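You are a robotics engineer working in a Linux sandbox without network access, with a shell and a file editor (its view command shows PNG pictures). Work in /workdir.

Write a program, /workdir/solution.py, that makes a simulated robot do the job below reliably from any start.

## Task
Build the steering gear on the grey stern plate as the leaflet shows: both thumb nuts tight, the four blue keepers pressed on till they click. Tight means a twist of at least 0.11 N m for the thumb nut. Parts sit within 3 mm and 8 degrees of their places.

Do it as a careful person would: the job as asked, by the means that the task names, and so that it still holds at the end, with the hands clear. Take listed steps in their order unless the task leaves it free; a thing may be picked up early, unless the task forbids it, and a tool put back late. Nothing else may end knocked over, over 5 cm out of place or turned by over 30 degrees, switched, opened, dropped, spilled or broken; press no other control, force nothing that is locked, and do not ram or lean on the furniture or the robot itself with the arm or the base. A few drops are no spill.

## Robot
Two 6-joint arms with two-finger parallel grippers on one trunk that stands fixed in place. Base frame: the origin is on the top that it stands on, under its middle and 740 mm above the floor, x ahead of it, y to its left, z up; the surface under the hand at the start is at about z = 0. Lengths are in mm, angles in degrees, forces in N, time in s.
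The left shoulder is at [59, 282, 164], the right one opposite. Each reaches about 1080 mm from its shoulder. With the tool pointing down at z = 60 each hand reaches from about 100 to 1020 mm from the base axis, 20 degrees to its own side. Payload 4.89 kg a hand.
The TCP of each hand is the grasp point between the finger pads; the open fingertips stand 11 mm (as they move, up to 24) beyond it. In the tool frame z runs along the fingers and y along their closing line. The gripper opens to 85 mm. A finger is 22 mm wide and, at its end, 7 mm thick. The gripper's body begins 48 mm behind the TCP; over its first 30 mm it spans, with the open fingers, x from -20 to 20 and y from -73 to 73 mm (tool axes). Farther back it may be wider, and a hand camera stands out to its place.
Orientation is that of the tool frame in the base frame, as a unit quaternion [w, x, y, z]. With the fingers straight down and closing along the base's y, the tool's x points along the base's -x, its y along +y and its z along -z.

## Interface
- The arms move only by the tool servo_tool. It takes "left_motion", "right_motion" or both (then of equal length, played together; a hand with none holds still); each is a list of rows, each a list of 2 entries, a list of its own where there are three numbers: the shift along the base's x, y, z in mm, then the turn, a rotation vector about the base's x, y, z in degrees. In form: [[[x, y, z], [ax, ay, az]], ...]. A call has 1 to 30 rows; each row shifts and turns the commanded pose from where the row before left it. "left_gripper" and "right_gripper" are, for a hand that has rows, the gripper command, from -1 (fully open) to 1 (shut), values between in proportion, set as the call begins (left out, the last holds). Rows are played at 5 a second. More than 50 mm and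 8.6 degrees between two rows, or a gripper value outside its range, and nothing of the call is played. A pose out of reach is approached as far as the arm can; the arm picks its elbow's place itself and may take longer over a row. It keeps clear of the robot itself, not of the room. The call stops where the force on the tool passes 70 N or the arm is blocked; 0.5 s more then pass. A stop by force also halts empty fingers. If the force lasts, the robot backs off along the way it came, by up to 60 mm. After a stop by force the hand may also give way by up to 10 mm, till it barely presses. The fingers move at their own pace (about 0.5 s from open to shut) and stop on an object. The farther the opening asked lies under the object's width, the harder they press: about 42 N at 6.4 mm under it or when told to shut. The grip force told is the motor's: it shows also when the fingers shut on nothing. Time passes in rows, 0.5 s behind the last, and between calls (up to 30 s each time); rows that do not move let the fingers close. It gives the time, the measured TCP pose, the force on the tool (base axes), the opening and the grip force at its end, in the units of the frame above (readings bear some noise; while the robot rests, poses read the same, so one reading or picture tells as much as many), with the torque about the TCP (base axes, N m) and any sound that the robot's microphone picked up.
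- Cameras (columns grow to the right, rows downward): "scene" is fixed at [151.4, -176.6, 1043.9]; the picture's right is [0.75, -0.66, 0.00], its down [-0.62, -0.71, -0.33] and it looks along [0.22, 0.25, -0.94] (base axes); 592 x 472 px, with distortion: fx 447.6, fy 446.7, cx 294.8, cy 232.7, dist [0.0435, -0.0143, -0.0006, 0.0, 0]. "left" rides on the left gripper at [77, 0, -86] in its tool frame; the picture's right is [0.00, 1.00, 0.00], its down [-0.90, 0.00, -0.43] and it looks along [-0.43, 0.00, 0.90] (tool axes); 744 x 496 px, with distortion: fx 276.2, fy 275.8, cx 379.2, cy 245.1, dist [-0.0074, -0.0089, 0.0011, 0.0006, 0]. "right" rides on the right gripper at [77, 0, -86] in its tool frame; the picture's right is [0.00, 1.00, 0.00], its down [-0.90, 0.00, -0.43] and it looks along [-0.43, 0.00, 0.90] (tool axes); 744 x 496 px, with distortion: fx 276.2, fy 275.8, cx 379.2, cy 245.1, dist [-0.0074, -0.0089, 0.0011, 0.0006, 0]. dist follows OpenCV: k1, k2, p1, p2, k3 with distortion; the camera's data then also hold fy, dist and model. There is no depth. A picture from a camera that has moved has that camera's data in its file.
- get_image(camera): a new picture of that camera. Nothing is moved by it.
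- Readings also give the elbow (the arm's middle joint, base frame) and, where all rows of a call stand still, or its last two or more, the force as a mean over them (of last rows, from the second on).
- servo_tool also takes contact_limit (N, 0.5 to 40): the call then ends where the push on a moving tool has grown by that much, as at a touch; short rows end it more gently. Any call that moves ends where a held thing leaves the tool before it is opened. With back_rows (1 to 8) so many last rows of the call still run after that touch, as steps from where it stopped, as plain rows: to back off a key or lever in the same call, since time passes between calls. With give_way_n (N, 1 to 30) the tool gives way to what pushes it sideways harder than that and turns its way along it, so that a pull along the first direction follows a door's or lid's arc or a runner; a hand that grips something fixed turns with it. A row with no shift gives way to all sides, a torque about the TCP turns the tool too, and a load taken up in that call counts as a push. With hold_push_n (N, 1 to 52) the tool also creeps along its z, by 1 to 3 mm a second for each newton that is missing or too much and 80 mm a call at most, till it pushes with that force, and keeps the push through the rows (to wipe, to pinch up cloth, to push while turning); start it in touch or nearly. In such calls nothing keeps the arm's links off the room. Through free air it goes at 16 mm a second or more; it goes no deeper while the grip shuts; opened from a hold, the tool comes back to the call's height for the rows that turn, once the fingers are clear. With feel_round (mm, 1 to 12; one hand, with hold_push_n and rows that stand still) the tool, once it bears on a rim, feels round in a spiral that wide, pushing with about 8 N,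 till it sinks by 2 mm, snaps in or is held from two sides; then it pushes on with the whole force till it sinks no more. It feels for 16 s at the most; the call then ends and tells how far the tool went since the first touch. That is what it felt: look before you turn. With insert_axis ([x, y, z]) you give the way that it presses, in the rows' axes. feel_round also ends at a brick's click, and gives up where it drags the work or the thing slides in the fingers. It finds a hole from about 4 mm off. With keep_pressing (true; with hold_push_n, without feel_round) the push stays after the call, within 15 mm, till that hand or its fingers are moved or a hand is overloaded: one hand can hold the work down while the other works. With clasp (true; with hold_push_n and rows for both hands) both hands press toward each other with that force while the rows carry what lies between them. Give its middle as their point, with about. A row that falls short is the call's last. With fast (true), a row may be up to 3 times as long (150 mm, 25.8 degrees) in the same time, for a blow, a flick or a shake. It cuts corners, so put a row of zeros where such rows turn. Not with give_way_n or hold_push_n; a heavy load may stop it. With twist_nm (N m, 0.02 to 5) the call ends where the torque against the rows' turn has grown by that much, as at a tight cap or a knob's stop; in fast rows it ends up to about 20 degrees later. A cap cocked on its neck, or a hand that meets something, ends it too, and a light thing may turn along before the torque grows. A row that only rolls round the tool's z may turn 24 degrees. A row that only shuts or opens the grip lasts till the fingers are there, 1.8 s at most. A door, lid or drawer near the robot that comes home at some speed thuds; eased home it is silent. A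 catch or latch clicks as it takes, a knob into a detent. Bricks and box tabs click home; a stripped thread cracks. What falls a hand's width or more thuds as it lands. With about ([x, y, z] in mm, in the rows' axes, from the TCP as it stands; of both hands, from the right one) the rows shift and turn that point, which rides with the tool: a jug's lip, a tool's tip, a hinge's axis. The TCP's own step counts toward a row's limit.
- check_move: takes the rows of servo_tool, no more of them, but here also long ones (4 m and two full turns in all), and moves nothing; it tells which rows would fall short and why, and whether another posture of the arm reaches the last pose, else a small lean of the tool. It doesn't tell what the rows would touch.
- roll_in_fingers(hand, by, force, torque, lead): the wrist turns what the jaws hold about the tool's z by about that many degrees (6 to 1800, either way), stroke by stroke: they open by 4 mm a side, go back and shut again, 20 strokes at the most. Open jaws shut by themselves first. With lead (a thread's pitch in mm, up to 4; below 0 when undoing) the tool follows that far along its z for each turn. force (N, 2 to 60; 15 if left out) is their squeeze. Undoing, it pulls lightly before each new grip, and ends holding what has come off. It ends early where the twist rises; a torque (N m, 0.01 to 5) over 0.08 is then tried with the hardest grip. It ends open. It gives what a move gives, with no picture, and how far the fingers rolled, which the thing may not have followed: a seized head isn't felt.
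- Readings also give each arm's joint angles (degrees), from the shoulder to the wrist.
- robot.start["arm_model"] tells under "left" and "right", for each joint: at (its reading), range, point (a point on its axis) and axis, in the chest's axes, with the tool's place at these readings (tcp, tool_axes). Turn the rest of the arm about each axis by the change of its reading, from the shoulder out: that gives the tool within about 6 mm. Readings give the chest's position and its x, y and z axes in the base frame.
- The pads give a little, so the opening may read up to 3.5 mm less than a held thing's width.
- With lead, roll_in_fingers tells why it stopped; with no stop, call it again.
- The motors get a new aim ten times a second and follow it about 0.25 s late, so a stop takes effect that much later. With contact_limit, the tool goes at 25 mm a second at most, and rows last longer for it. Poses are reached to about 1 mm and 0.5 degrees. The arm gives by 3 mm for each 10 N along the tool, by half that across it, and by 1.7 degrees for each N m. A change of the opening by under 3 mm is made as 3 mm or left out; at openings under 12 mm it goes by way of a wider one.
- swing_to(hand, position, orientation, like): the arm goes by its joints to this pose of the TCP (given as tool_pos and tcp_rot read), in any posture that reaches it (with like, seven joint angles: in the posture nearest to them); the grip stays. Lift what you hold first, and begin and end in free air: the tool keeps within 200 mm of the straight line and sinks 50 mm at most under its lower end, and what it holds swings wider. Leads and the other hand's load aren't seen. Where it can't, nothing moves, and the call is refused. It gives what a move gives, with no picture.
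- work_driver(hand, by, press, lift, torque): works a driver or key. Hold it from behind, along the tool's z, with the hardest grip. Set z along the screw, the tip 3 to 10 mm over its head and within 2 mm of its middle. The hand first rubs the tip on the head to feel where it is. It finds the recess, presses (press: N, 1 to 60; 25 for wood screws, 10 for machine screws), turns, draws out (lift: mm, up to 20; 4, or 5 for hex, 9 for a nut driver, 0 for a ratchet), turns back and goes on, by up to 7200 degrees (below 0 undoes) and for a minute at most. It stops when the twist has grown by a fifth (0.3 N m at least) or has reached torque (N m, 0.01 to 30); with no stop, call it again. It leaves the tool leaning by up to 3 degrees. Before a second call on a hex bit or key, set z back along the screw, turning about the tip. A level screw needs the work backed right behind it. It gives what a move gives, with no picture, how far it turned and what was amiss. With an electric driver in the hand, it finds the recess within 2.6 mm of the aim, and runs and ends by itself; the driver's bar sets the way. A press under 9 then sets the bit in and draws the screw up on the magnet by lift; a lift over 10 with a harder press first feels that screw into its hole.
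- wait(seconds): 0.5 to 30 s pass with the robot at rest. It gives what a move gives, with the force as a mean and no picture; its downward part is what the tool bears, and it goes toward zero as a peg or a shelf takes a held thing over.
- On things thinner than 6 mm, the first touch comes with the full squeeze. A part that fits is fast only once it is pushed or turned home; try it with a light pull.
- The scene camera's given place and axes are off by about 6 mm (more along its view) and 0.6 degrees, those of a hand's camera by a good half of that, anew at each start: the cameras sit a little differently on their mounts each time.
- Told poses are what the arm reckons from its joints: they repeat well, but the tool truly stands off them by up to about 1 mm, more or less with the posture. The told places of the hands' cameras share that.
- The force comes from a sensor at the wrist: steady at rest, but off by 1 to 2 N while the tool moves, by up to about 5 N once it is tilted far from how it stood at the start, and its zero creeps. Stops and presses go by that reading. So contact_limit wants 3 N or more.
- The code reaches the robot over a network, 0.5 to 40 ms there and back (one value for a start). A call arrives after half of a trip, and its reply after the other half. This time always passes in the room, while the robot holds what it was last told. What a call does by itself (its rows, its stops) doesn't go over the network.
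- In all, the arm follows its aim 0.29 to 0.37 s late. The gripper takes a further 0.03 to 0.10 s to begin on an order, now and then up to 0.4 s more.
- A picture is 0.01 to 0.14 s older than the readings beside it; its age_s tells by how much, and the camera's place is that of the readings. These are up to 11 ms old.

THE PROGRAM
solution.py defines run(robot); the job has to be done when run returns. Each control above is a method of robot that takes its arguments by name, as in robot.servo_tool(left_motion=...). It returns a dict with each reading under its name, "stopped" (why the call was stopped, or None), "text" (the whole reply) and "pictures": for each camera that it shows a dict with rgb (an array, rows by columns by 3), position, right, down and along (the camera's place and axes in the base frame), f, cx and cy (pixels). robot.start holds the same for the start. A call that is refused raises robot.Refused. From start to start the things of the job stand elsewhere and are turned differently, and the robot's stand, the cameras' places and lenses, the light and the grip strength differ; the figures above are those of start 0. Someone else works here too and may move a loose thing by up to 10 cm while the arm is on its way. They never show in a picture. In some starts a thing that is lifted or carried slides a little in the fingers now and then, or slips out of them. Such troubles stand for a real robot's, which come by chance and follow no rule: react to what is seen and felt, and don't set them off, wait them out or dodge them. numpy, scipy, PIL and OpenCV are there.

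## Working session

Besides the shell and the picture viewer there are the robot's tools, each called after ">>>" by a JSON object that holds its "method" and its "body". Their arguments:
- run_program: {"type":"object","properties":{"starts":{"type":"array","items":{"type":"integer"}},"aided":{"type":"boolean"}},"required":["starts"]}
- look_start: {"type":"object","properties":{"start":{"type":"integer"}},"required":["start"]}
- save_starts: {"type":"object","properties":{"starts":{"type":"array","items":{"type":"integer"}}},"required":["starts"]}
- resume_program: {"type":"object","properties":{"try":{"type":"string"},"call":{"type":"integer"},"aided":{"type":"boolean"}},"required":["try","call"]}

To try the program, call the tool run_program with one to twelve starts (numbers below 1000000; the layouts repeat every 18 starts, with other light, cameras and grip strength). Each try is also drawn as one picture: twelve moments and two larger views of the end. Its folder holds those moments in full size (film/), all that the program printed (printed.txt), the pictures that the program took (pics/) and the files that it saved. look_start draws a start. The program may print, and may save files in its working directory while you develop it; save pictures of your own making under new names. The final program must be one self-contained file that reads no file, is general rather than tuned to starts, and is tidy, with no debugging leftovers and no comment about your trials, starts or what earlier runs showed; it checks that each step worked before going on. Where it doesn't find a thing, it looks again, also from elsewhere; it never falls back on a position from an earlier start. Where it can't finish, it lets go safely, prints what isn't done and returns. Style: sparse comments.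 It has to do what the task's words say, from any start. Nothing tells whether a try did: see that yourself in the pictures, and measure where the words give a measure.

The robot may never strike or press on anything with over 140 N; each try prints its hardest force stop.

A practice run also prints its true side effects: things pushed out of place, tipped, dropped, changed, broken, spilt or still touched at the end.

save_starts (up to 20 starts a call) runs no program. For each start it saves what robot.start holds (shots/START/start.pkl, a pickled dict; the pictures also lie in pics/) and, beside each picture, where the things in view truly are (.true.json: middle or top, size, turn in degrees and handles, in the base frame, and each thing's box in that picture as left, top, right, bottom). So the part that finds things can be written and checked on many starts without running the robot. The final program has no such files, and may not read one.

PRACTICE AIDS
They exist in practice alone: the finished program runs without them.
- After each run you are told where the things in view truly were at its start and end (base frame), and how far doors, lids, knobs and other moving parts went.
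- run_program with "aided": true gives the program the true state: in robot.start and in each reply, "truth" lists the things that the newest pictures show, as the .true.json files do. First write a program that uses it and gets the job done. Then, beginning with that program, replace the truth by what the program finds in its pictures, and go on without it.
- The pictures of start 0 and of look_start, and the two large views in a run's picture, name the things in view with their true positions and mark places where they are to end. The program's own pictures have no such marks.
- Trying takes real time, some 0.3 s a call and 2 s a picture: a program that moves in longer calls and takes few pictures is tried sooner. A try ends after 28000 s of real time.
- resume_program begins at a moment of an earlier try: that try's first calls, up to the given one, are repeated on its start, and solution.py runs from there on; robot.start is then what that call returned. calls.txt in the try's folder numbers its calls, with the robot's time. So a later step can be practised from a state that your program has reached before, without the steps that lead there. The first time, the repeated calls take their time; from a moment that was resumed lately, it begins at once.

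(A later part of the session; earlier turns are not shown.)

```bash
cd /workdir && cat src/e_arm.py src/f_cell.py
```

```text
# ---------------------------------------------------------------- arms

UPPER_ARM, FOREARM, WRIST_OFFSET, WRIST_LINK, TOOL_LENGTH = 425.0, 392.2, 133.3, 99.7, 242.0
CAMERA = Pose((77, 0, -86), np.array([[0, 1, 0], [-0.903, 0, -0.43], [-0.43, 0, 0.903]]).T)
STILL = [[0, 0, 0], [0, 0, 0]]
STIFFNESS = np.array([6.7, 6.7, 3.4])


def upright(yaw):
    return rot(Z, yaw) @ DOWN


def stepped(pose, row):
    return pose.turned(spin(np.radians(row[1]))).shifted(row[0])


class Arm:
    """One arm: its kinematics, its commanded and measured pose, and its plain moves."""

    def __init__(self, robot, side):
        self.robot, self.side = robot, side
        model = robot.start["arm_model"][side]
        self.base = np.add(model["point"][0], robot.start["chest position"])
        self.limits = np.delete(np.array(model["range"], float), 2, 0) + (4, -4)
        self.limits[4] = (18, 162)
        self.mirror = np.diag([1.0, 1.0 if side == "left" else -1.0, 1.0])
        self.mount = Mount()
        self.held = self.grasp = self.taken = None
        self.width, self.pinch, self.booked, self.clicked = 0.0, 0.0, [], False
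        self.read(robot.start)
        self.aim = self.at
        self.opening = self.gap

    def read(self, reply):
        side = self.side
        w, x, y, z = reply[side + "_tcp_rot"]
        self.at = Pose(reply[side + "_tool_pos"] + self.mount.bias, Rotation.from_quat([x, y, z, w]).as_matrix())
        self.force = np.array(reply[side + "_force"], float)
        self.gap = float(reply[side + "_finger_gap"])
        self.leant = "leant on" in reply["text"]
        self.clicked |= bool(re.search("heard.*(snap|click)", reply["text"]))
        if self.held:
            self.held.pose = self.at @ self.grasp
        return reply

    def joints(self, pose, strict=True):
        """Joint angles for a tool pose with the elbow up, or None; if strict, well inside their limits."""
        R = self.mirror @ pose.R @ self.mirror
        wrist = self.mirror @ (pose.p - self.base) - TOOL_LENGTH * R[:, 2]
        out = np.hypot(*wrist[:2])
        if out < WRIST_OFFSET + (40 if strict else 20):
            return None
        q1 = -heading(wrist) - np.degrees(np.arcsin(WRIST_OFFSET / out))
        back = rot(Z, q1)
        wrist, R = back @ wrist, back @ R
        q5 = 90 + np.degrees(np.arcsin(np.clip(R[1, 2], -1, 1)))
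        pitch = np.arctan2(-R[0, 2], -R[2, 2])
        x, z = wrist[0] - WRIST_LINK * np.cos(pitch), wrist[2] + WRIST_LINK * np.sin(pitch)
        bend = (x * x + z * z - UPPER_ARM ** 2 - FOREARM ** 2) / (2 * UPPER_ARM * FOREARM)
        if abs(bend) > (0.95 if strict else 0.99):
            return None
        q3 = np.arccos(bend)
        q2 = np.arctan2(x, z) - np.arctan2(FOREARM * np.sin(q3), UPPER_ARM + FOREARM * bend)
        q6 = heading((rot(X, 90 - q5) @ spin(-Y * pitch) @ R @ DOWN)[:, 0])
        q = np.array([wrap(q1), *np.degrees([q2, q3, q2 + q3 - pitch]), q5, q6])
        slack = -2.0 if strict else 3.5
        return q if ((q > self.limits[:, 0] - slack) & (q < self.limits[:, 1] + slack)).all() else None

    def forward(self, q):
        """The tool pose at joint angles, and balls (x, y, z, radius) that cover the arm's links."""
        a, b, pitch = np.radians([q[1], q[1] + q[2], q[1] + q[2] - q[3]])
        elbow = UPPER_ARM * np.array([np.sin(a), 0, np.cos(a)])
        first = elbow + FOREARM * np.array([np.sin(b), 0, np.cos(b)])
        second = first - Y * WRIST_OFFSET
        link = np.array([np.cos(pitch), 0, -np.sin(pitch)])
        third = second + WRIST_LINK * link
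        R = spin(Y * pitch) @ rot(X, q[4] - 90) @ rot(Z, q[5]) @ DOWN
        tool = R[:, 2]
        rods = ((-Z * 120, Z * 20, 64, 3), (-Y * 60, -Y * 150, 62, 2), (-Y * 138, elbow - Y * 138, 50, 8),
                (elbow - Y * 150, elbow, 62, 3), (elbow, first, 44, 8), (first + Y * 25, second, 44, 4),
                (second - 25 * link, third, 44, 3), (third - 25 * tool, third + 130 * tool, 42, 5))
        turn = self.mirror @ rot(Z, -q[0])
        balls = np.vstack([np.c_[np.linspace(start, end, count) @ turn.T + self.base, np.full(count, radius)]
                           for start, end, radius, count in rods])
        return Pose(turn @ (third + TOOL_LENGTH * tool) + self.base, turn @ R @ self.mirror), balls

    def rows(self, poses, step=45.0, turn=8.3):
        """Rows through the poses, in tenths of a millimetre and of a degree."""
        rows, last = [], self.aim
        for pose in poses:
            distance, swing = last.gap_to(pose)
            for left in range(int(max(1, np.ceil(distance / step - 0.1), np.ceil(swing / turn - 0.01))), 0, -1):
                row = np.round([(pose.p - last.p) / left, np.degrees(rotvec(pose.R @ last.R.T)) / left], 1)
                last = stepped(last, row)
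                rows.append(row.tolist())
        return rows

    def allowed(self, poses):
        """Whether the robot itself would let the tool pass through these poses."""
        poses = [poses[i] for i in np.unique(np.linspace(0, len(poses) - 1, 26).round().astype(int))]
        try:
            reply = self.robot.check_move(**{self.side + "_motion": self.rows(poses, 2000, 160)})
        except self.robot.Refused:
            return False
        return "fall short" not in reply["text"]

    def play(self, rows, gap=None, **options):
        """Plays rows, keeping track of the commanded pose; tells why they were stopped, if they were."""
        if gap is not None:
            self.opening = gap
            options[self.side + "_gripper"] = float(np.clip(1 - gap / 42.6, -1, 1))
        for i in range(0, len(rows), 30):
            part = rows[i:i + 30]
            stopped = self.read(self.robot.servo_tool(**{self.side + "_motion": part}, **options))["stopped"]
            if stopped:
                line = np.sum([row[0] for row in part], axis=0)
                rest = self.at.p - self.aim.p
                if "row's line" in stopped and line.any() and np.linalg.norm(np.cross(rest, unit(line))) < 2:
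                    turning = np.any([row[1] for row in part]) and self.aim.gap_to(self.at)[1] > 0.5
                    self.aim = Pose(self.aim.p + unit(line) * (rest @ unit(line)), self.at.R if turning else self.aim.R)
                else:
                    self.aim = self.at
                return stopped
            self.aim = functools.reduce(stepped, part, self.aim)
        return None

    def move(self, *poses, step=45.0, turn=8.3, gap=None, **options):
        return self.play(self.rows(poses, step, turn), gap, **options)

    def glide(self, *poses, **options):
        """A move through free air that has to arrive."""
        stopped = self.move(*poses, **options)
        off, askew = self.aim.gap_to(self.at)
        if not stopped and (off > 1.5 or askew > 1):
            self.rest()
            off, askew = self.aim.gap_to(self.at)
        if stopped or self.leant or off > 3 or askew > 2:
            self.aim = self.at
            raise Trouble(f"the {self.side} arm didn't arrive: {stopped}")
        blend = spin(0.25 * rotvec(self.at.R @ self.aim.R.T))
        self.aim = self.aim.turned(blend).shifted(0.25 * (self.at.p - self.aim.p))

    def follow(self, route):
        """Glides along a route; where it meets something, it goes back a little the way it came."""
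        route = [self.aim, *route]
        try:
            self.glide(*route[1:], step=28 if self.held else 45)
        except Trouble as trouble:
            if "left the tool" not in str(trouble):
                reached = np.argmin([sum(pose.gap_to(self.at)) for pose in route])
                self.move(*(route[:reached][::-1][:3] or route[:1]), step=15, turn=3)
            raise

    def rest(self, seconds=0.5):
        return self.read(self.robot.wait(seconds=seconds))

    def grip(self, gap):
        self.play([STILL], gap)

    def holds(self):
        return max(1.0, self.width - 5) < self.gap < self.width + 2.5

    def zigzag(self):
        """Shifts that come down on a place from side to side, which keeps the joints from sticking short of it."""
        across = unit(np.cross(Z, self.aim.p - self.base))
        return [side * across + up * Z for side, up in ((2, 6), (-1.5, 4.5), (1, 3), (-0.6, 1.5), (0, 0))]

    def steer(self, poses):
        """Goes through the poses, and once more if the last was missed."""
        self.glide(*poses, step=8, turn=3)
        error = (poses[-1].p - self.at.p) * (1, 1, 0)
        if np.linalg.norm(error) > 0.25:
            self.glide(*[pose.shifted(0.6 * error) for pose in poses], step=8, turn=3)

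    def roll(self, degrees, pace, gap, shift=(0, 0, 0), **options):
        """Sets the fingers, then turns the upright tool clockwise; tells whether a twist stopped it, and how far it got."""
        first, start = np.clip(degrees, -min(pace, 8), min(pace, 8)), self.aim
        count = int(np.ceil(abs(degrees - first) / pace))
        rows = [STILL, [np.round(shift, 1).tolist(), [0, 0, round(-first, 1)]]]
        rows += [[[0, 0, 0], [0, 0, round((first - degrees) / count, 1)]] for _ in range(count)]
        stopped = self.play(rows, gap, **options) or ""
        if stopped and not re.search("torque grew|left the tool", stopped):
            raise Trouble(f"the {self.side} arm was stopped: {stopped}")
        return "torque grew" in stopped, degrees / 2 + wrap(heading(start.R[:, 0]) - heading(self.at.R[:, 0]) - degrees / 2)

    def feel(self, shift, step, limit):
        """Moves straight on till the push has grown by limit; tells whether it has."""
        stopped = self.move(self.aim.shifted(shift), step=step, contact_limit=limit)
        if self.leant or stopped and "as much as was asked" not in stopped:
            raise Trouble(f"the {self.side} arm was stopped: {stopped}")
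        return bool(stopped)

    def bear(self, zero, push):
        """Shifts the aim so that the tool, which touches something, pushes with about this force."""
        R = self.aim.R
        self.move(self.aim.shifted(R @ ((push + self.force - zero) @ R / STIFFNESS)), step=2)

    def bodies(self):
        return gripper_at(self.at, self.gap)

    def balls(self, q, gap=None):
        """Balls that cover the arm's links, its hand and what that holds."""
        pose, links = self.forward(q)
        h = (self.opening if gap is None else gap) / 2
        tip = tip_reach(2 * h)
        hand = [(0, side * y, z, r) for side in (1, -1)
                for y, z, r in ((h + 4, tip - 7, 15), (h + 9, tip - 29, 17), (h + 15, tip - 55, 25), (42, -80, 32))]
        hand += [(0, 0, -66, 29), (80, 0, -105, 29), (50, 0, -113, 23), (-43, 0, -101, 30)]
        if self.held:
            hand += [(*self.grasp(ball[:3]), ball[3]) for ball in self.held.shape.balls]
        hand = np.array(hand)
        return np.vstack([links, np.c_[pose(hand[:, :3]), hand[:, 3]]])


# ---------------------------------------------------------------- moving about

OPEN = 85.2
LINK_BALLS, FOREARM_BALLS, FOREARM_BERTH = 36, range(16, 31), 24.0
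CARRYING_FLOOR = 42.0


def block(x0, x1, y0, y1, top, frame=Pose()):
    return Body(Shape([(x0, x1, y0, y1, 0, top)], step=100), frame, "zone")


def viewpoint(target, azimuth, slant, distance, roll=0.0, squint=14.0):
    """The tool pose whose camera sees a target from a compass direction, slant off the vertical."""
    frame = rot(Z, azimuth - 180) @ rot(Y, -slant)
    R = frame @ rot(Z, roll) @ rot(Y, squint) @ DOWN
    return Pose(np.asarray(target) + distance * frame[:, 2] - R @ CAMERA.p, R)


def backed(pose, distance):
    return pose.shifted(-distance * pose.R[:, 2])


def prod(point, azimuth, lean):
    """The leaning tool pose whose shut fingertips touch a point with their lower edge."""
    R = rot(Z, azimuth) @ rot(Y, lean) @ upright(180)
    return Pose(point - R @ (11, 0, tip_reach(0)), R)


class Cell:
    """Both arms, what stands round them, and moves that keep clear of it."""

    def __init__(self, robot):
        self.arms = [Arm(robot, side) for side in SIDES]
        self.fixtures, self.parts = [Body(TRUNK, Pose(), "trunk")], []
        mast = Body(Shape([], [(0, 0, 35, -100, 1000)], step=20), Pose((0, 0, 110), rot(Y, -18.5)), "zone")
        self.zones = [mast, block(-400, 260, -300, 300, 300, Pose((0, 0, 850)))]
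        self.floor, self.caution = 285.0, 0.0
        self.random = np.random.default_rng(0)

    def other(self, arm):
        return self.arms[arm is self.arms[0]]

    def things(self, *but):
        """All that is known to stand on the table."""
        held = [arm.held for arm in self.arms]
        return [body for body in self.fixtures + self.parts if body not in but and body not in held]

    def now(self, arm):
        q = arm.joints(arm.aim, strict=False)
        if q is None:
            raise Trouble(f"the {arm.side} arm stands at the end of its reach")
        return q

    def room(self, arm, joints, gap=None, hand=True, alone=False, low=False):
        """The arm's least clearance at each set of joint angles.

        Without hand, the fingers may be near things; if alone, the other arm is left out; if low, the floor is.
        """
        balls = np.array([arm.balls(q, gap) for q in joints])
        own = np.linalg.norm(balls[:, :13, None, :3] - balls[:, None, LINK_BALLS - 5:, :3], axis=3)
        own = (own - balls[:, :13, None, 3] - balls[:, None, LINK_BALLS - 5:, 3]).min((1, 2))
        balls = balls[:, 3:]
        centres, radii = balls[..., :3].reshape(-1, 3), balls[..., 3]
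        room = balls[..., 2].copy()
        room[:, LINK_BALLS - 3:] -= 0 if low else CARRYING_FLOOR if arm.held else self.floor
        berth = FOREARM_BERTH * np.isin(np.arange(3, 3 + room.shape[1]), FOREARM_BALLS)
        for body in self.things():
            room = np.minimum(room, body.distance(centres, 110).reshape(room.shape) - berth * (body.name != "trunk"))
        if not hand:
            room[:, LINK_BALLS - 3:] = np.inf
        for body in self.zones:
            room = np.minimum(room, body.distance(centres, 110).reshape(room.shape))
        other = self.other(arm)
        theirs = np.vstack([other.balls(q) for q in [self.now(other)] + other.booked])[:3 if alone else None]
        room = np.minimum(room, (cdist(centres, theirs[:, :3]) - theirs[:, 3]).min(1).reshape(room.shape))
        return np.minimum((room - radii).min(1), own)

    def clear(self, arm, pose, margin=8.0, **options):
        q = arm.joints(pose)
        return q is not None and self.room(arm, [q], **options)[0] > margin

    def ascent(self, arm, pose, level, least=-np.inf):
        """Poses that rise from a pose to a level, never with less room than least: straight up, or else drifting aside."""
        height = max(level - pose.p[2], 0)
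        rises = np.linspace(0, height, int(np.ceil(height / 25)) + 1)
        drifts = [(begin, rot(Z, yaw) @ X) for begin in (50, 20) if begin < height for yaw in range(0, 360, 45)]
        for begin, drift in [(height, X)] + drifts:
            poses = [pose.shifted(Z * rise + 1.3 * drift * max(0, rise - begin)) for rise in rises]
            joints = [arm.joints(pose, strict=False) for pose in poses]
            if all(q is not None for q in joints):
                room = self.room(arm, joints, hand=False)
                aside = [q for q, rise in zip(joints, rises) if rise > begin]
                if room.min() > np.clip(room[0] - 1, least, 6) and (not aside or self.room(arm, aside, low=True).min() > 9):
                    return poses
        return None

    def routes(self, arm, goal):
        """Ways to a pose, shortest first: up, across by the joints, down."""
        def across(*stops):
            joints = np.vstack([np.linspace(a, b, 2 + int(np.abs((b - a) / (3, 3, 3, 5, 6, 8)).max()))[1:]
                                for a, b in zip(stops, stops[1:])])
            if min(self.room(arm, joints[::4]).min(), self.room(arm, stops).min()) > 9 < self.room(arm, joints).min():
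                return [arm.forward(q)[0] for q in joints]

        ends = []
        for level in (0, 70, 90, 115, 145, 180, 230, 320, 400):
            up = self.ascent(arm, arm.aim, level)
            down = up and self.ascent(arm, goal, level, least=0)
            if down and (len(up) + len(down) > 2 or not level):
                ends.append((up[1:], arm.joints(up[-1], strict=False), arm.joints(down[-1], strict=False), down[-2::-1]))
                middle = across(*ends[-1][1:3])
                if middle:
                    yield up[1:] + middle + down[-2::-1]
        ends = [end for end in ends if self.room(arm, end[1:3]).min() > 9]
        for attempt in range(150 if ends else 0):
            up, a, b, down = ends[self.random.integers(len(ends))]
            vias = [a + (b - a) * share + self.random.normal((0, -12, -12, -10, 0, 0), (25, 20, 20, 25, 15, 20))
                    for share in np.sort(self.random.random(1 + attempt % 2))]
            middle = across(a, *np.clip(vias, *arm.limits.T), b)
            if middle:
                yield up + middle + down

    def travel(self, arm, goal, shoo=True):
        """Takes the tool to a pose; the other arm makes way if it has to."""
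        if max(arm.aim.gap_to(goal)) < 0.01:
            return
        for route in itertools.islice(self.routes(arm, goal), 6):
            if arm.allowed(route):
                return arm.follow(thinned(arm.aim, route))
        if not shoo:
            raise Trouble(f"the {arm.side} arm finds no way")
        self.make_way(arm, [goal])
        self.travel(arm, goal, shoo=False)

    def make_way(self, arm, poses, wanted=60.0):
        """Parks the other arm well away from where this one is and from these poses of it."""
        other, wanted = self.other(arm), wanted + self.caution
        joints = [q for q in (arm.joints(pose, strict=False) for pose in poses) if q is not None]
        joints += [q + (self.now(arm) - q) * share for q in joints[:1] for share in (0.25, 0.5, 0.75, 1)]
        swept = np.vstack([arm.balls(q)[3:] for q in joints])

        def apart(q):
            balls = other.balls(q)[3:]
            return (cdist(balls[:, :3], swept[:, :3]) - balls[:, 3:] - swept[:, 3]).min()

        here = self.now(other)
        places = [np.array([q1, q2, q3, q2 + q3 + lift, 90, here[5] * 0.5]) for q1 in range(-160, 101, 20)
                  for q2, q3, lift in ((-10, 100, 0), (-35, 115, 30), (-10, 70, 60), (-40, 80, 70))]
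        places = [q for q, room in zip(places, self.room(other, places, alone=True)) if room > 30]
        merit = [min(apart(q), wanted) - 0.05 * np.abs(q - here)[:4].sum() for q in places]
        for i in np.argsort(merit)[::-1][:8]:
            if merit[i] <= min(apart(here), wanted):
                return
            try:
                return self.travel(other, other.forward(places[i])[0], shoo=False)
            except Trouble:
                continue

    def look(self, arm):
        """A picture from the arm's camera, taken at rest."""
        other = self.other(arm)
        other.read(arm.rest())
        picture = arm.robot.get_image(camera=arm.side)["pictures"][arm.side]
        balls = np.vstack([arm.forward(self.now(arm))[1][:LINK_BALLS - 12], other.forward(self.now(other))[1]])
        return View(picture, arm.mount, arm.bodies()[:2] + other.bodies(), balls)

    def look_from(self, choices, shoo=True):
        """A list with a picture from the first of these (arm, pose) that can be reached, if any can."""
        tries = 0
        for arm, pose in choices:
            if tries < 4 and self.clear(arm, pose, 10, alone=shoo):
                tries += 1
                try:
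                    self.travel(arm, pose, shoo)
                except Trouble:
                    continue
                return [self.look(arm)]
        return []


def thinned(start, route):
    """The route with only as many poses as the rows need."""
    kept, skipped = [start], []
    for pose, after in zip(route, route[1:]):
        skipped.append(pose.p)
        distance, turn = kept[-1].gap_to(after)
        line = unit(after.p - kept[-1].p + 1e-9)
        if distance > 47 or turn > 8.2 or np.linalg.norm(np.cross(skipped - kept[-1].p, line), axis=1).max() > 1:
            kept.append(pose)
            skipped = []
    return kept[1:] + route[-1:]
```

```bash
cd /workdir && grep -n "PRINT\|STEP" runs/034_start67/log.txt | head -12 | cut -c1-200; grep -n "didn't arrive" -B14 -A30 runs/034_start67/log.txt | head -90 | cut -c1-230
```

```text
59:STEP fit the servo call 136 t 130.2 cpu 89
69:PRINT Trouble while trying to fit the servo: the left arm didn't arrive: None
75:STEP fit the servo call 151 t 180.7 cpu 90
82:PRINT Trouble while trying to fit the servo: the right arm stands at the end of its reach
88:STEP fit the servo call 162 t 199.3 cpu 91
89:PRINT Trouble while trying to fit the servo: the right arm stands at the end of its reach
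94:STEP fit the servo call 166 t 203.2 cpu 91
95:PRINT Trouble while trying to fit the servo: the right arm stands at the end of its reach
100:STEP fit the servo call 170 t 207.1 cpu 91
101:PRINT Trouble while trying to fit the servo: the right arm stands at the end of its reach
106:STEP fit the servo call 174 t 211.0 cpu 91
107:PRINT Trouble while trying to fit the servo: the right arm stands at the end of its reach
55-#119 125s r wait look_from<sweep p[ -28.29 -343.49  195.34] F[-0.1 -0.1  0. ] T[ 0.04 -0.01 -0.01] g85.1/0.1  
56-#134 129s r serv glide<follow p[-203.08 -348.05  194.92] F[-0.5 -0.5  0.4] T[ 0.09 -0.06  0.01] g85.1/0.1  right joints allow a turn about the tool's z of: [50.0, -10.0]
57-#135 130s r wait look_from<sweep p[-202.98 -347.95  194.92] F[-0.4 -0.3  0.6] T[ 0.07 -0.06  0.  ] g85.1/0.0  
58-FIND 22 {'drag link': 1, 'tie bar': 1, 'red tiller': 1, 'green tiller': 1, 'servo': 1, 'bush': 2, 'keeper': 4, 'horn': 1, 'nut': 2} [('drag', 0.85, array([85.,  0., 15.]), 6), ('tie ', 0.88, array([125.,   2.,  14.]), 2), ('red
59-STEP fit the servo call 136 t 130.2 cpu 89
60-PICK servo at [-159.25 -385.82   -1.28] left lean 0/0 score 1.04 tip [ 0.  0. 23.] to [-100.   40.   12.] cpu 90
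61-#137 162s l serv grip<take p[-205.25  194.96  194.96] F[0.2 1.2 0.8] T[-0.17  0.04  0.02] g39.2/0.0  left joints allow a turn about the tool's z of: [130.0, -210.0]
62-#139 164s r serv glide<follow p[  41.2  -355.76  419.31] F[ 1.6  0.3 -0.5] T[-0.1   0.18 -0.03] g85.1/0.1  right joints allow a turn about the tool's z of: [180.0, -160.0]
63-#141 170s l serv glide<follow p[-160.17 -386.    135.06] F[-0.2  0.5  0.2] T[-0.07 -0.05  0.02] g39.2/0.1  left joints allow a turn about the tool's z of: [140.0, -200.0]
64-#142 171s l serv glide<take p[-159.87 -385.9   135.16] F[-0.3  0.3  0.2] T[-0.04 -0.06  0.02] g39.2/0.1  left joints allow a turn about the tool's z of: [140.0, -200.0]
65-#143 172s l wait take<pick p[-159.87 -385.9   135.16] F[-0.2  0.5  0.3] T[-0.06 -0.04  0.02] g39.2/0.1  
66-CONFIRM *serv 0.83/357 d0.3
67-#145 173s l serv glide<take p[-160.21 -385.76  105.06] F[0.  0.2 0.2] T[-0.02 -0.01  0.01] g39.2/0.1  left hand out of reach, approached as far as the arm can: row 2 (row 2: the arm would meet the other arm; short by 8.0 mm and
68-#146 174s l wait glide<take p[-160.11 -385.76  105.26] F[ 0.  -0.1  0. ] T[ 0.02 -0.01  0.01] g39.2/0.1  
69:PRINT Trouble while trying to fit the servo: the left arm didn't arrive: None
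70-#147 175s l wait withdraw<recover p[-160.11 -385.76  105.16] F[-0.1  0.3  0.1] T[-0.04 -0.02  0.01] g39.2/0.0  
71-#148 177s l serv withdraw<recover p[-159.67 -385.9   134.96] F[-0.6  0.7 -0.6] T[-0.1  -0.09  0.  ] g39.2/0.2  left joints allow a turn about the tool's z of: [140.0, -200.0]
72-#149 179s l serv withdraw<recover p[-159.62 -385.83  159.66] F[ 0.   0.5 -0.5] T[-0.08  0.01 -0.01] g39.2/0.1  left joints allow a turn about the tool's z of: [140.0, -200.0]
73-#150 180s r wait withdraw<recover p[  41.1  -356.06  419.91] F[ 1.1  0.4 -0.6] T[-0.12  0.12 -0.07] g85.1/0.2  
74-#151 181s r serv withdraw<recover p[  41.1  -356.06  419.91] F[ 1.5  0.7 -0.6] T[-0.14  0.16 -0.09] g85.1/0.0  right joints allow a turn about the tool's z of: [180.0, -160.0]
75-STEP fit the servo call 151 t 180.7 cpu 90
76-PICK servo at [-159.4  -386.01   -1.66] left lean 0/0 score 1.04 tip [ 0.  0. 23.] to [-100.   40.   12.] cpu 90
77-#152 182s l serv grip<take p[-159.63 -385.83  159.46] F[ 0.3  0.6 -0.6] T[-0.08  0.04  0.  ] g39.2/0.0  left joints allow a turn about the tool's z of: [140.0, -200.0]
78-#154 185s r serv glide<follow p[-292.02 -355.55  648.86] F[ 3.   0.1 -0.1] T[-0.08  0.23  0.1 ] g85.1/0.0  right hand out of reach, approached as far as the arm can: row 11 (row 11: the arm would meet the robot's body; short by
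79-#155 187s r serv glide<follow p[-363.16 -308.53  547.53] F[ 3.3 -0.2  0.6] T[-0.09  0.36  0.16] g85.1/0.0  right joints allow a turn about the tool's z of: [230.0, -120.0]
80-#156 188s r wait glide<follow p[-362.96 -308.63  547.83] F[3.2 0.  0.4] T[-0.09  0.33  0.14] g85.1/0.1  
81-#157 194s r serv follow<travel p[-416.1  -343.9   614.98] F[ 2.4 -1.4  2.4] T[-0.35  0.19  0.37] g85.1/0.0  right joints allow a turn about the tool's z of: [170.0, -170.0]
82-PRINT Trouble while trying to fit the servo: the right arm stands at the end of its reach
83-#158 195s l wait withdraw<recover p[-159.73 -385.83  159.46] F[ 0.1  0.4 -0.5] T[-0.06  0.01  0.  ] g39.2/0.0  
84-#159 196s l serv withdraw<recover p[-159.98 -385.77  189.26] F[-0.4  0.1 -0.5] T[-0.01 -0.07  0.  ] g39.2/0.0  left joints allow a turn about the tool's z of: [140.0, -200.0]
85-#160 197s l serv withdraw<recover p[-159.98 -385.87  189.26] F[-0.2  0.1 -0.3] T[-0.02 -0.05  0.  ] g39.2/0.1  left joints allow a turn about the tool's z of: [140.0, -200.0]
86-#161 198s r wait withdraw<recover p[-416.   -344.    615.08] F[ 2.  -1.6  2.3] T[-0.34  0.17  0.34] g85.1/0.0  
87-#162 199s r serv withdraw<recover p[-416.   -344.    615.08] F[ 2.  -1.4  2.4] T[-0.35  0.17  0.32] g85.1/0.0  right joints allow a turn about the tool's z of: [170.0, -170.0]
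88-STEP fit the servo call 162 t 199.3 cpu 91
89-PRINT Trouble while trying to fit the servo: the right arm stands at the end of its reach
90-#163 200s l wait withdraw<recover p[-159.98 -385.87  189.26] F[-0.2  0.1 -0.3] T[-0.01 -0.03  0.  ] g39.2/0.0  
91-#164 201s l serv withdraw<recover p[-159.98 -385.87  189.26] F[-0.2  0.1 -0.1] T[-0.01 -0.04  0.  ] g39.2/0.0  left joints allow a turn about the tool's z of: [140.0, -200.0]
92-#165 202s r wait withdraw<recover p[-416.   -344.    615.08] F[ 2.2 -1.3  2.5] T[-0.37  0.18  0.34] g85.1/0.1  
93-#166 203s r serv withdraw<recover p[-416.   -344.    615.08] F[ 2.1 -1.4  2.5] T[-0.36  0.17  0.34] g85.1/0.1  right joints allow a turn about the tool's z of: [170.0, -170.0]
94-STEP fit the servo call 166 t 203.2 cpu 91
95-PRINT Trouble while trying to fit the servo: the right arm stands at the end of its reach
96-#167 204s l wait withdraw<recover p[-159.98 -385.87  189.26] F[-0.2  0.2 -0.5] T[-0.01 -0.04  0.  ] g39.2/0.1  
97-#168 205s l serv withdraw<recover p[-159.98 -385.87  189.26] F[-0.3  0.3 -0.4] T[-0.04 -0.06  0.  ] g39.2/0.1  left joints allow a turn about the tool's z of: [140.0, -200.0]
98-#169 206s r wait withdraw<recover p[-416.   -344.    615.08] F[ 2.  -1.5  2.7] T[-0.39  0.18  0.32] g85.1/0.1  
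99-#170 207s r serv withdraw<recover p[-416.   -344.    615.08] F[ 2.2 -1.4  2.6] T[-0.37  0.2   0.35] g85.1/0.0  right joints allow a turn about the tool's z of: [170.0, -170.0]
```

```bash
cd /workdir && cat src/j_hands.py src/k_build.py
```

```text
# ---------------------------------------------------------------- picking up and laying down

class Hands(Planner):
    """Picks parts up, lays them down and watches them in the fingers."""

    def confirm(self, view, part):
        """Raises Trouble where the view shows that the part, or a loose one near it, has been moved."""
        moved = [body for body in self.things(*self.fixtures, *self.fitted)
                 if np.linalg.norm(body.middle - part.middle) < 110 + body.shape.radius
                 and not self.shown(body, [view], 0.5 if body is part else 0.38)]
        for body in moved:
            self.lose(body)
        if moved:
            raise Trouble(f"the {moved[0].name} isn't where it was")

    def take(self, part, plan):
        """Shuts the fingers on a part."""
        arm = plan.arm
        arm.grip(plan.opening)
        try:
            self.make_way(arm, [backed(part.pose @ plan.tool, back) for back in (90, 0)], 30)
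            self.travel(arm, backed(part.pose @ plan.tool, 90))
        except Trouble:
            self.spurned.append((arm, part.pose @ plan.tool))
            raise
        views = []
        for back in (90, 32):
            arm.glide(backed(part.pose @ plan.tool, back), step=25)
            views.append(self.look(arm))
            self.confirm(views[-1], part)
            fit(part.views + views, [(part, spreads(1.5, 1.5, 0.5, 0.7, 0.7, 3))], others=self.things(part), reach=4)
        fit(views[-1:], [(part, spreads(0.5, 0.5, 0.1, 0.1, 0.1, 0.5))], others=self.things(part), reach=3, cameras=False)
        tool = part.pose @ plan.tool
        arm.glide(backed(tool, 27), step=8)
        early = arm.feel(23 * tool.R[:, 2], 4, 4) or arm.feel(4 * tool.R[:, 2], 1, 3)
        if early:
            arm.move(backed(arm.aim, 0.6))
            if np.linalg.norm(arm.at.p - tool.p) > 2.8:
                arm.move(backed(tool, 40), step=10)
                self.spurned.append((arm, tool))
                if part not in self.fitted:
                    self.lose(part)
                raise Trouble(f"the fingers met something on the way to the {part.name}")
        arm.grip(0)
        arm.held, arm.width, arm.taken = part, plan.width, part.pose
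        arm.grasp = plan.tool.inv().shifted(arm.at.local(tool.p) * (1, 0, 1))

    def pick(self, part, plan):
        arm = plan.arm
        self.take(part, plan)
        arm.glide(arm.aim.shifted(Z * 6), step=2)
        arm.glide(arm.aim.shifted(Z * 30), step=10)
        if not arm.holds():
            raise Trouble(f"the {part.name} isn't in the fingers")
        arm.pinch = arm.gap

    def release(self, arm):
        """Opens the fingers and draws the hand back."""
        arm.held = None
        arm.grip(arm.width + 2 * PLAY)
        arm.move(backed(arm.aim, 12), step=4)
        arm.move(backed(arm.aim, 23), step=12)

    def lay_down(self, arm, goal):
        part = arm.held
        tool = goal @ arm.grasp.inv()
        self.travel(arm, tool.shifted(Z * 25))
        if not arm.feel(-Z * 17, 4, 4) and arm.feel(-Z * 14, 1, 3):
            arm.move(arm.aim.shifted(Z * 0.3))
        self.release(arm)
        self.lose(part)

    def set_aside(self, arm):
        """Lays what the arm holds on a free spot, the way up that it was found."""
        part, self.costs = arm.held, {}
        goals = [resting(part.shape, turn @ arm.taken.R, spot).shifted(Z * 3)
                 for spot in self.free_spots(part) for turn in ROUNDABOUT[::3]]
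        tools = [goal @ arm.grasp.inv() for goal in goals]
        costs = [self.strain(arm, tool) + min(5, self.cramp(tool.shifted(Z * 3), arm.width, self.things())) for tool in tools]
        self.spurned.append((arm, tools[np.argmin(costs)]))
        self.lay_down(arm, goals[np.argmin(costs)])

    def free(self, part):
        """Changes how a part lies that no plan suits: tips it over, shoves it, or takes a loose neighbour away."""
        neighbours = [body for body in self.things(part, *self.fixtures, *self.fitted) if part.clearance(body, 20) < 15]
        for body in (part, *neighbours):
            self.costs = {}
            if plan := self.plan_aside(squared(body)):
                self.pick(body, plan)
                return self.lay_down(plan.arm, plan.goal)
            if plan := self.plan_shove(body):
                return self.shove(body, *plan)
        self.lose(part)
        raise Trouble(f"the {part.name} can't be reached where it lies")

    def shove(self, part, arm, tool, stroke):
        """Pushes a part out of its corner with the shut fingers."""
        self.spurned.append((arm, tool))
        arm.grip(0)
        self.make_way(arm, [backed(tool, 75), tool, tool.shifted(stroke)], 30)
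        self.travel(arm, backed(tool, 75))
        self.lose(part)
        if not arm.feel(tool.p - arm.aim.p, 4, 4):
            arm.feel(stroke, 3, 7)
            arm.move(tool, step=6, contact_limit=15)
        arm.move(backed(tool, 75), step=10, contact_limit=15)

    def withdraw(self, arm):
        """Lifts a hand out of wherever it is; a part that is caught there, or has left the fingers, is given up."""
        arm.rest()
        arm.aim, arm.booked, part = arm.at, [], arm.held
        rise = np.clip(160 - arm.aim.p[2], 0, 70)
        if part:
            caught = part in self.fitted or not arm.holds() or arm.move(arm.aim.shifted(Z * rise), step=5, contact_limit=8)
            if caught or not arm.holds():
                self.release(arm)
                if part not in self.fitted:
                    self.lose(part)
        elif rise:
            arm.move(backed(arm.aim, 30), step=8, contact_limit=15)
        if not arm.held:
            arm.move(arm.aim.shifted(Z * np.clip(160 - arm.aim.p[2], 0, 70)), step=10, contact_limit=15)

    def recover(self):
        """After trouble: lifts the hands and lays down what they hold."""
        for _ in range(4):
            for arm in self.arms:
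                self.withdraw(arm)
            try:
                for arm in self.arms:
                    if arm.held:
                        self.set_aside(arm)
                return
            except Trouble as trouble:
                print(trouble)
        for arm in self.arms:
            if arm.held:
                arm.move(arm.aim.shifted(-Z * arm.held.points[:, 2].min()), step=4, contact_limit=4)
                self.lose(arm.held)
                self.release(arm)

    def post_watcher(self, arm, target, marks, tools):
        """Takes the other arm to where its camera sees the marks round a target, clear of these poses of this arm."""
        watcher = self.other(arm)
        hand = gripper_at(tools[0], arm.gap)
        sight = unit(tools[0](CAMERA.p) - target)
        choices = []
        for azimuth, slant in itertools.product(range(0, 360, 15), (45, 58, 68)):
            way = rot(Z, azimuth) @ rot(Y, slant) @ Z
            seen = in_sight(target + 180 * way, marks, hand + self.things(*self.fitted), np.zeros((0, 4))).mean()
            merit = seen + 0.6 * np.linalg.norm(np.cross(way, sight)[:2]) + 0.5 * abs(np.cross(way, sight)[2])
            choices += [(merit - distance / 250, viewpoint(target, azimuth, slant, distance, roll, squint))
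                        for distance in (150, 185, 230) for roll in range(0, 360, 45) for squint in (2, 13, 25)]
        watcher.grip(20)
        arm.booked = [q for q in (arm.joints(tool, strict=False) for tool in tools) if q is not None]
        here, ranked = self.now(watcher), []
        for merit, pose in choices:
            q = watcher.joints(pose)
            if q is not None:
                across, down, depth = (pose @ CAMERA).local(marks).T
                merit -= 2 * np.mean((np.abs(across) > 1.15 * depth) | (down < -0.8 * depth) | (down > 0.1 * depth))
                ranked.append((merit - np.abs(q - here).sum() / 2500 - 0.1 * ((q[4] - 90) / 70) ** 2, q, pose))
        ranked.sort(key=lambda choice: -choice[0])
        tries = 0
        for i in range(0, len(ranked), 40):
            batch = ranked[i:i + 40]
            for (_, _, pose), room in zip(batch, self.room(watcher, [q for _, q, _ in batch])):
                if room > 12 and tries < 6:
                    tries += 1
                    try:
                        self.travel(watcher, pose, shoo=False)
                        arm.booked = []
                        return
                    except Trouble:
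                        break
        raise Trouble("the other hand finds no place to watch from")

    def measure(self, part, supports, spread, reach):
        """Fits a part and what it goes on to a picture from each hand; tells how well it shows."""
        views = [self.look(arm) for arm in self.arms]
        for body in (part, *supports):
            body.views = views
        holders = [arm for arm in self.arms if arm.held is part]
        self.fit_together(views, part, supports, spread, reach, holders[0].at if holders else Pose(part.middle, rot(X, 90)))
        for arm in holders:
            arm.grasp = arm.at.inv() @ part.pose
        return agreement(views, part, self.things(), slack=1.0)[0]

    def fit_together(self, views, part, supports, spread, reach, frame):
        """While the part shows poorly, it is also tried shifted along the frame's axes and turned about its y."""
        def merit(body):
            scores = np.array([agreement([view], body, things, slack=1.0) for view in views])
            weights = np.minimum(scores[:, 1], 50)
            return scores[:, 0] @ weights / max(weights.sum(), 60)

        things, start = self.things(part), part.pose
        loose = [(part, spread)] + [(body, spreads(0.6, 0.6, 0.3, 1, 1, 1 + 4 * (body.name in SWINGING))) for body in supports]
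        fit(views, loose, [self.plate], self.things(part, self.plate, *supports), reach)
        for _ in range(3):
            score = merit(part)
            if score > 0.85:
                return
            poses = [start] + [pose.shifted(4 * way) for pose in (start, part.pose) for way in np.vstack([frame.R.T, -frame.R.T])]
            poses += [part.pose.turned(rot(frame.R[:, 1], turn), frame.p) for turn in (-10, 10)]
            rivals = [Body(part.shape, pose) for pose in poses]
            for rival in rivals:
                fit(views, [(rival, spread / 4)], others=things, reach=4, cameras=False)
            best = max(rivals, key=merit)
            if merit(best) < score + 0.03:
                return
            start = part.pose = best.pose
            fit(views, loose, [self.plate], self.things(part, self.plate, *supports), 3)


# ---------------------------------------------------------------- fitting the parts

TAPS = [rot(Z, yaw) @ X * radius for radius, count in ((0, 1), (0.5, 5), (1.1, 8)) for yaw in np.arange(count) * 360 / count]
LINK_DIP, FAIR_SCORE = 5.0, -0.38
HIGHEST = dict.fromkeys(KIT, 2.3) | {"nut": 8.0, "keeper": 4.5}


def eye_of(link):
    return X * (link.shape.high[0] - 7)


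class Seat:
    """A place for a part: on the plate, or so far from the pins, shafts or holes of the parts that it goes on.

    The part starts to go in at entry above it, with the tool leaning by steepest at most, and is pushed home with push.
    """

    def __init__(self, kind, at, entry, steepest, push, yaws=(0,), on=()):
        self.kind, self.at, self.entry, self.steepest, self.push, self.yaws = kind, at, entry, steepest, push, yaws
        self.on, self.part, self.fast, self.presses = on, None, False, 0

    def supports(self):
        return [seat.part for seat, _ in self.on]

    def pins(self):
        return np.array([seat.part.pose(point) for seat, point in self.on])

    def pose(self, plate):
        if self.kind == "keeper":
            (below, point), = self.on
            return below.part.pose @ Pose(point + self.at)
        ahead = np.subtract(*self.pins()) if self.kind in LINKS else plate.R[:, 0]
        return Pose(self.pins().mean(0) + self.at if self.on else plate(self.at), rot(Z, heading(ahead)))


def leaflet_seats():
    """The seats in the leaflet's order."""
    servo = Seat("servo", (-100, 40, 12), 15.5, 22, 8)
    nuts = [Seat("nut", (*at, 52), 12, 12, 3, ALL_ROUND) for at in STUDS]
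    bushes = [Seat("bush", (*at, 35.6), 18, 12, 12, ALL_ROUND) for at in TUBES]
    red, green = [Seat(kind, 0 * Z, 32.5, 65, 5, on=[(bush, (0, 0, 28.3))]) for kind, bush in zip(TILLERS, bushes)]
    horn = Seat("horn", -12 * Z, 12, 12, 12, on=[(servo, (0, -14, 64))])
    pins = [(red, (-40, 0, PIN_TOP)), (green, (-40, 0, PIN_TOP)), (green, (-70, 0, PIN_TOP)), (horn, (30, 0, PIN_TOP))]
    links = [Seat(kind, -14.5 * Z, 14.5, 12, 4, (0, 180), ends) for kind, ends in zip(LINKS, (pins[:2], pins[2:]))]
    keepers = [Seat("keeper", -9 * Z, 9, 12, 3, ALL_ROUND, [pin]) for pin in pins]
    return [servo, *nuts, *bushes, red, green, horn, *links, *keepers]


class Fitter(Hands):
    """Brings parts to their seats."""

    def aim_for(self, seat, near):
        """The seat's pose, turned as near to a pose as the part's symmetry allows."""
        goal = seat.pose(self.plate.pose)
        if seat.kind in ROUND:
            return Pose(goal.p, between(near.R[:, 2], goal.R[:, 2]) @ near.R)
        return min((goal.turned(rot(Z, yaw)) for yaw in seat.yaws), key=lambda pose: pose.gap_to(near)[1])

    def height(self, seat, part):
        return part.pose.p[2] - seat.pose(self.plate.pose).p[2]

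    def sits(self, seat, part):
        """Whether a part is in its seat; it may still have to be swung round, screwed down or pressed on."""
        goal = self.aim_for(seat, squared(part).pose)
        askew = angle(part.pose.R[:, 2], Z) if seat.kind in SWINGING else goal.gap_to(part.pose)[1]
        aside = part.pose.p - goal.p if seat.kind in SWINGING else part.middle - goal(part.shape.middle)
        if seat.kind in LINKS and abs(np.linalg.norm(np.subtract(*seat.pins())) - 2 * eye_of(part)[0]) > 4:
            return False
        return np.hypot(*aside[:2]) < 2.5 and askew < 9 and -3 < self.height(seat, part) < HIGHEST[seat.kind]

    def fetch(self, seat):
        """Takes a part for a seat in a grasp that serves there, by way of the mat if it has to."""
        goal = seat.pose(self.plate.pose)
        goal = Pose(goal.p, rot(Z, heading(goal.R[:, 0])))
        for attempt in range(7):
            parts = [squared(part) for part in self.things(*self.fitted) if part.name == seat.kind]
            if not parts:
                raise Trouble(f"no {seat.kind} is in sight")

            def onward(body):
                return self.plan(body, goal, seat.yaws, seat.steepest, self.things(part))

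            plans, stopover = [], None
            for part in parts:
                self.costs = {}
                plans.append((onward(part), part))
            plan, chosen = max(plans, key=lambda pair: pair[0].score if pair[0] else -np.inf)
            for part in parts if not plan or plan.score < FAIR_SCORE - 0.2 * attempt else ():
                self.costs = {}
                if stopover := self.plan_stopover(part, onward):
                    break
            if stopover:
                self.pick(part, stopover)
                self.lay_down(stopover.arm, stopover.goal)
            elif plan:
                self.pick(chosen, plan)
                return plan
            else:
                self.free(parts[attempt % len(parts)])
            self.search(seat.kind)
        raise Trouble(f"the {seat.kind} doesn't come to lie well")

    def carry(self, seat, plan):
        """Takes the held part high over its seat, and the other hand to where it can watch."""
        arm, tool = plan.arm, plan.goal @ plan.arm.grasp.inv()
        high = 60 if seat.kind == "servo" else seat.entry + 14
        tools = [tool.shifted(Z * high), tool, backed(tool, 40), tool.shifted(Z * (high + 15))]
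        self.make_way(arm, tools, 30)
        self.travel(arm, tools[0])
        marks = np.vstack([plan.goal.shifted(Z * rise)(arm.held.shape.points[::25]) for rise in (seat.entry, high)])
        self.post_watcher(arm, marks.mean(0), marks, tools)

    def line_up(self, arm, seat):
        """Brings the held part to just above its seat, by what both cameras show."""
        part, above = arm.held, Pose(Z * (seat.entry + 3))
        score = self.measure(part, seat.supports(), spreads_in(arm.at.R, 2.5, 0.8, 2.5, 3, 6, 3), 8)
        for _ in range(4):
            if score < 0.55 or abs(arm.gap - arm.pinch) > 2.2 or angle(part.pose.R[:, 2], Z) > 25:
                raise Trouble(f"the {part.name} doesn't sit well in the fingers")
            tool = self.aim_for(seat, part.pose) @ above @ arm.grasp.inv()
            arm.glide(Pose(np.r_[tool.p[:2], max(tool.p[2], arm.aim.p[2])], tool.R), tool, step=8, turn=3)
            score = self.measure(part, seat.supports(), spreads_in(arm.at.R, 1, 1, 1, 1.5, 3, 1.5), 4)
            off, askew = part.pose.gap_to(self.aim_for(seat, part.pose) @ above)
            if off < 1.5 and askew < 1.5:
                return

    def tap_in(self, arm, place, tip=(0, 0, 0), lift=1.0):
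        """Taps round about till the held part's tip goes in; place(shift) is its pose with the tip so far off the rim."""
        part, rim = arm.held, place(0 * Z)(tip)[2]
        for offset in TAPS:
            arm.steer([place(offset + 1.5 * Z + shift * (1, 1, lift)) @ arm.grasp.inv() for shift in arm.zigzag()])
            arm.feel(-Z * 5.5, 0.7, 5)
            if part.pose(tip)[2] < rim - 2.5:
                return True
            arm.move(arm.aim.shifted(Z * 2.5))
        return False

    def hook_on(self, arm, seat):
        """Puts a link's first eye on its pin, swings that tiller till the second eye is over its own, and lowers it."""
        part, tiller = arm.held, seat.supports()[0]
        level = self.aim_for(seat, part.pose)
        first, second = seat.pins()
        eye = eye_of(part) * np.sign(level.local(first)[0])
        turns = np.arange(-20, 20, 0.02)
        spoke = (first - tiller.pose.p) * (1, 1, 0)
        arc = first + np.outer(np.cos(np.radians(turns)) - 1, spoke) + np.outer(np.sin(np.radians(turns)), np.cross(Z, spoke))

        def spanning(a, b):
            R = between(level.R @ eye, a - b) @ level.R
            return Pose(a - R @ eye, R)

        def swung(target, dip):
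            return np.abs(np.linalg.norm(arc - Z * dip - target * (1, 1, 0) - Z * second[2], axis=1) - 2 * abs(eye[0])).argmin()

        def over_second(shift):
            return spanning(arc[swung(second + shift, LINK_DIP)] + Z * (shift[2] - LINK_DIP), second + shift)

        if not (self.tap_in(arm, spanning(first, second + Z * LINK_DIP).shifted, eye)
                and self.tap_in(arm, over_second, -eye, lift=0)):
            return False
        best = swung(second, 0)
        for body in self.fitted:
            if body is tiller or body.name in TILLERS and seat.kind == "drag link":
                body.pose = body.pose.turned(rot(Z, turns[best]))
            elif body.name == "tie bar":
                body.pose = body.pose.shifted((arc[best] - first) * 4 / 7)
        arm.move(arm.aim.turned(between(part.pose.R @ eye, first - second), part.pose(-eye * 0.6)), step=1, turn=1)
        return True

    def push_home(self, arm, seat):
        """Lowers the held part till it bears; tells whether it has gone all the way."""
        part, down = arm.held, -seat.pose(self.plate.pose).R[:, 2]
        for _ in range(5 if seat.push > 3 else 0):
            arm.feel(down * max(0.5, self.height(seat, part) - 1), 1.5, 6)
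            if self.height(seat, part) < 1.5:
                break
        arm.feel(down * (np.clip(self.height(seat, part), 0, 8) + 1 + seat.push / 3), 0.7, seat.push)
        arm.move(arm.at)
        return self.height(seat, part) < HIGHEST[seat.kind]

    def insert(self, arm, seat):
        for _ in range(3):
            self.line_up(arm, seat)
            above = arm.aim.p[2] + 6
            rim = self.aim_for(seat, arm.held.pose) @ Pose(Z * seat.entry)
            entered = self.hook_on(arm, seat) if seat.kind in LINKS else self.tap_in(arm, rim.shifted)
            if entered and self.push_home(arm, seat):
                return
            arm.glide(arm.aim.shifted(Z * (above - arm.aim.p[2])), step=3, contact_limit=15)
        raise Trouble(f"the {arm.held.name} doesn't go in")

    def fit_part(self, seat):
        self.search(seat.kind)
        for arm in self.arms:
            arm.clicked = False
        part = next((part for part in self.things(*self.fitted) if part.name == seat.kind and self.sits(seat, part)), None)
        if not part:
            plan = self.fetch(seat)
            arm, part = plan.arm, plan.arm.held
            self.carry(seat, plan)
            self.insert(arm, seat)
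            self.release(arm)
            score = self.measure(part, seat.supports(), spreads(0.8, 0.8, 3, 2, 2, 4), 6)
            if seat.kind in LINKS:
                score = min(score, *[agreement(part.views, body, self.things(), slack=1.0)[0] for body in seat.supports()])
            if score < 0.55 or not self.sits(seat, part):
                self.lose(part)
                raise Trouble(f"the {part.name} hasn't stayed in its seat")
        seat.part, seat.fast = part, seat.kind == "keeper" and any(arm.clicked for arm in self.arms)
        self.fitted.append(part)
```

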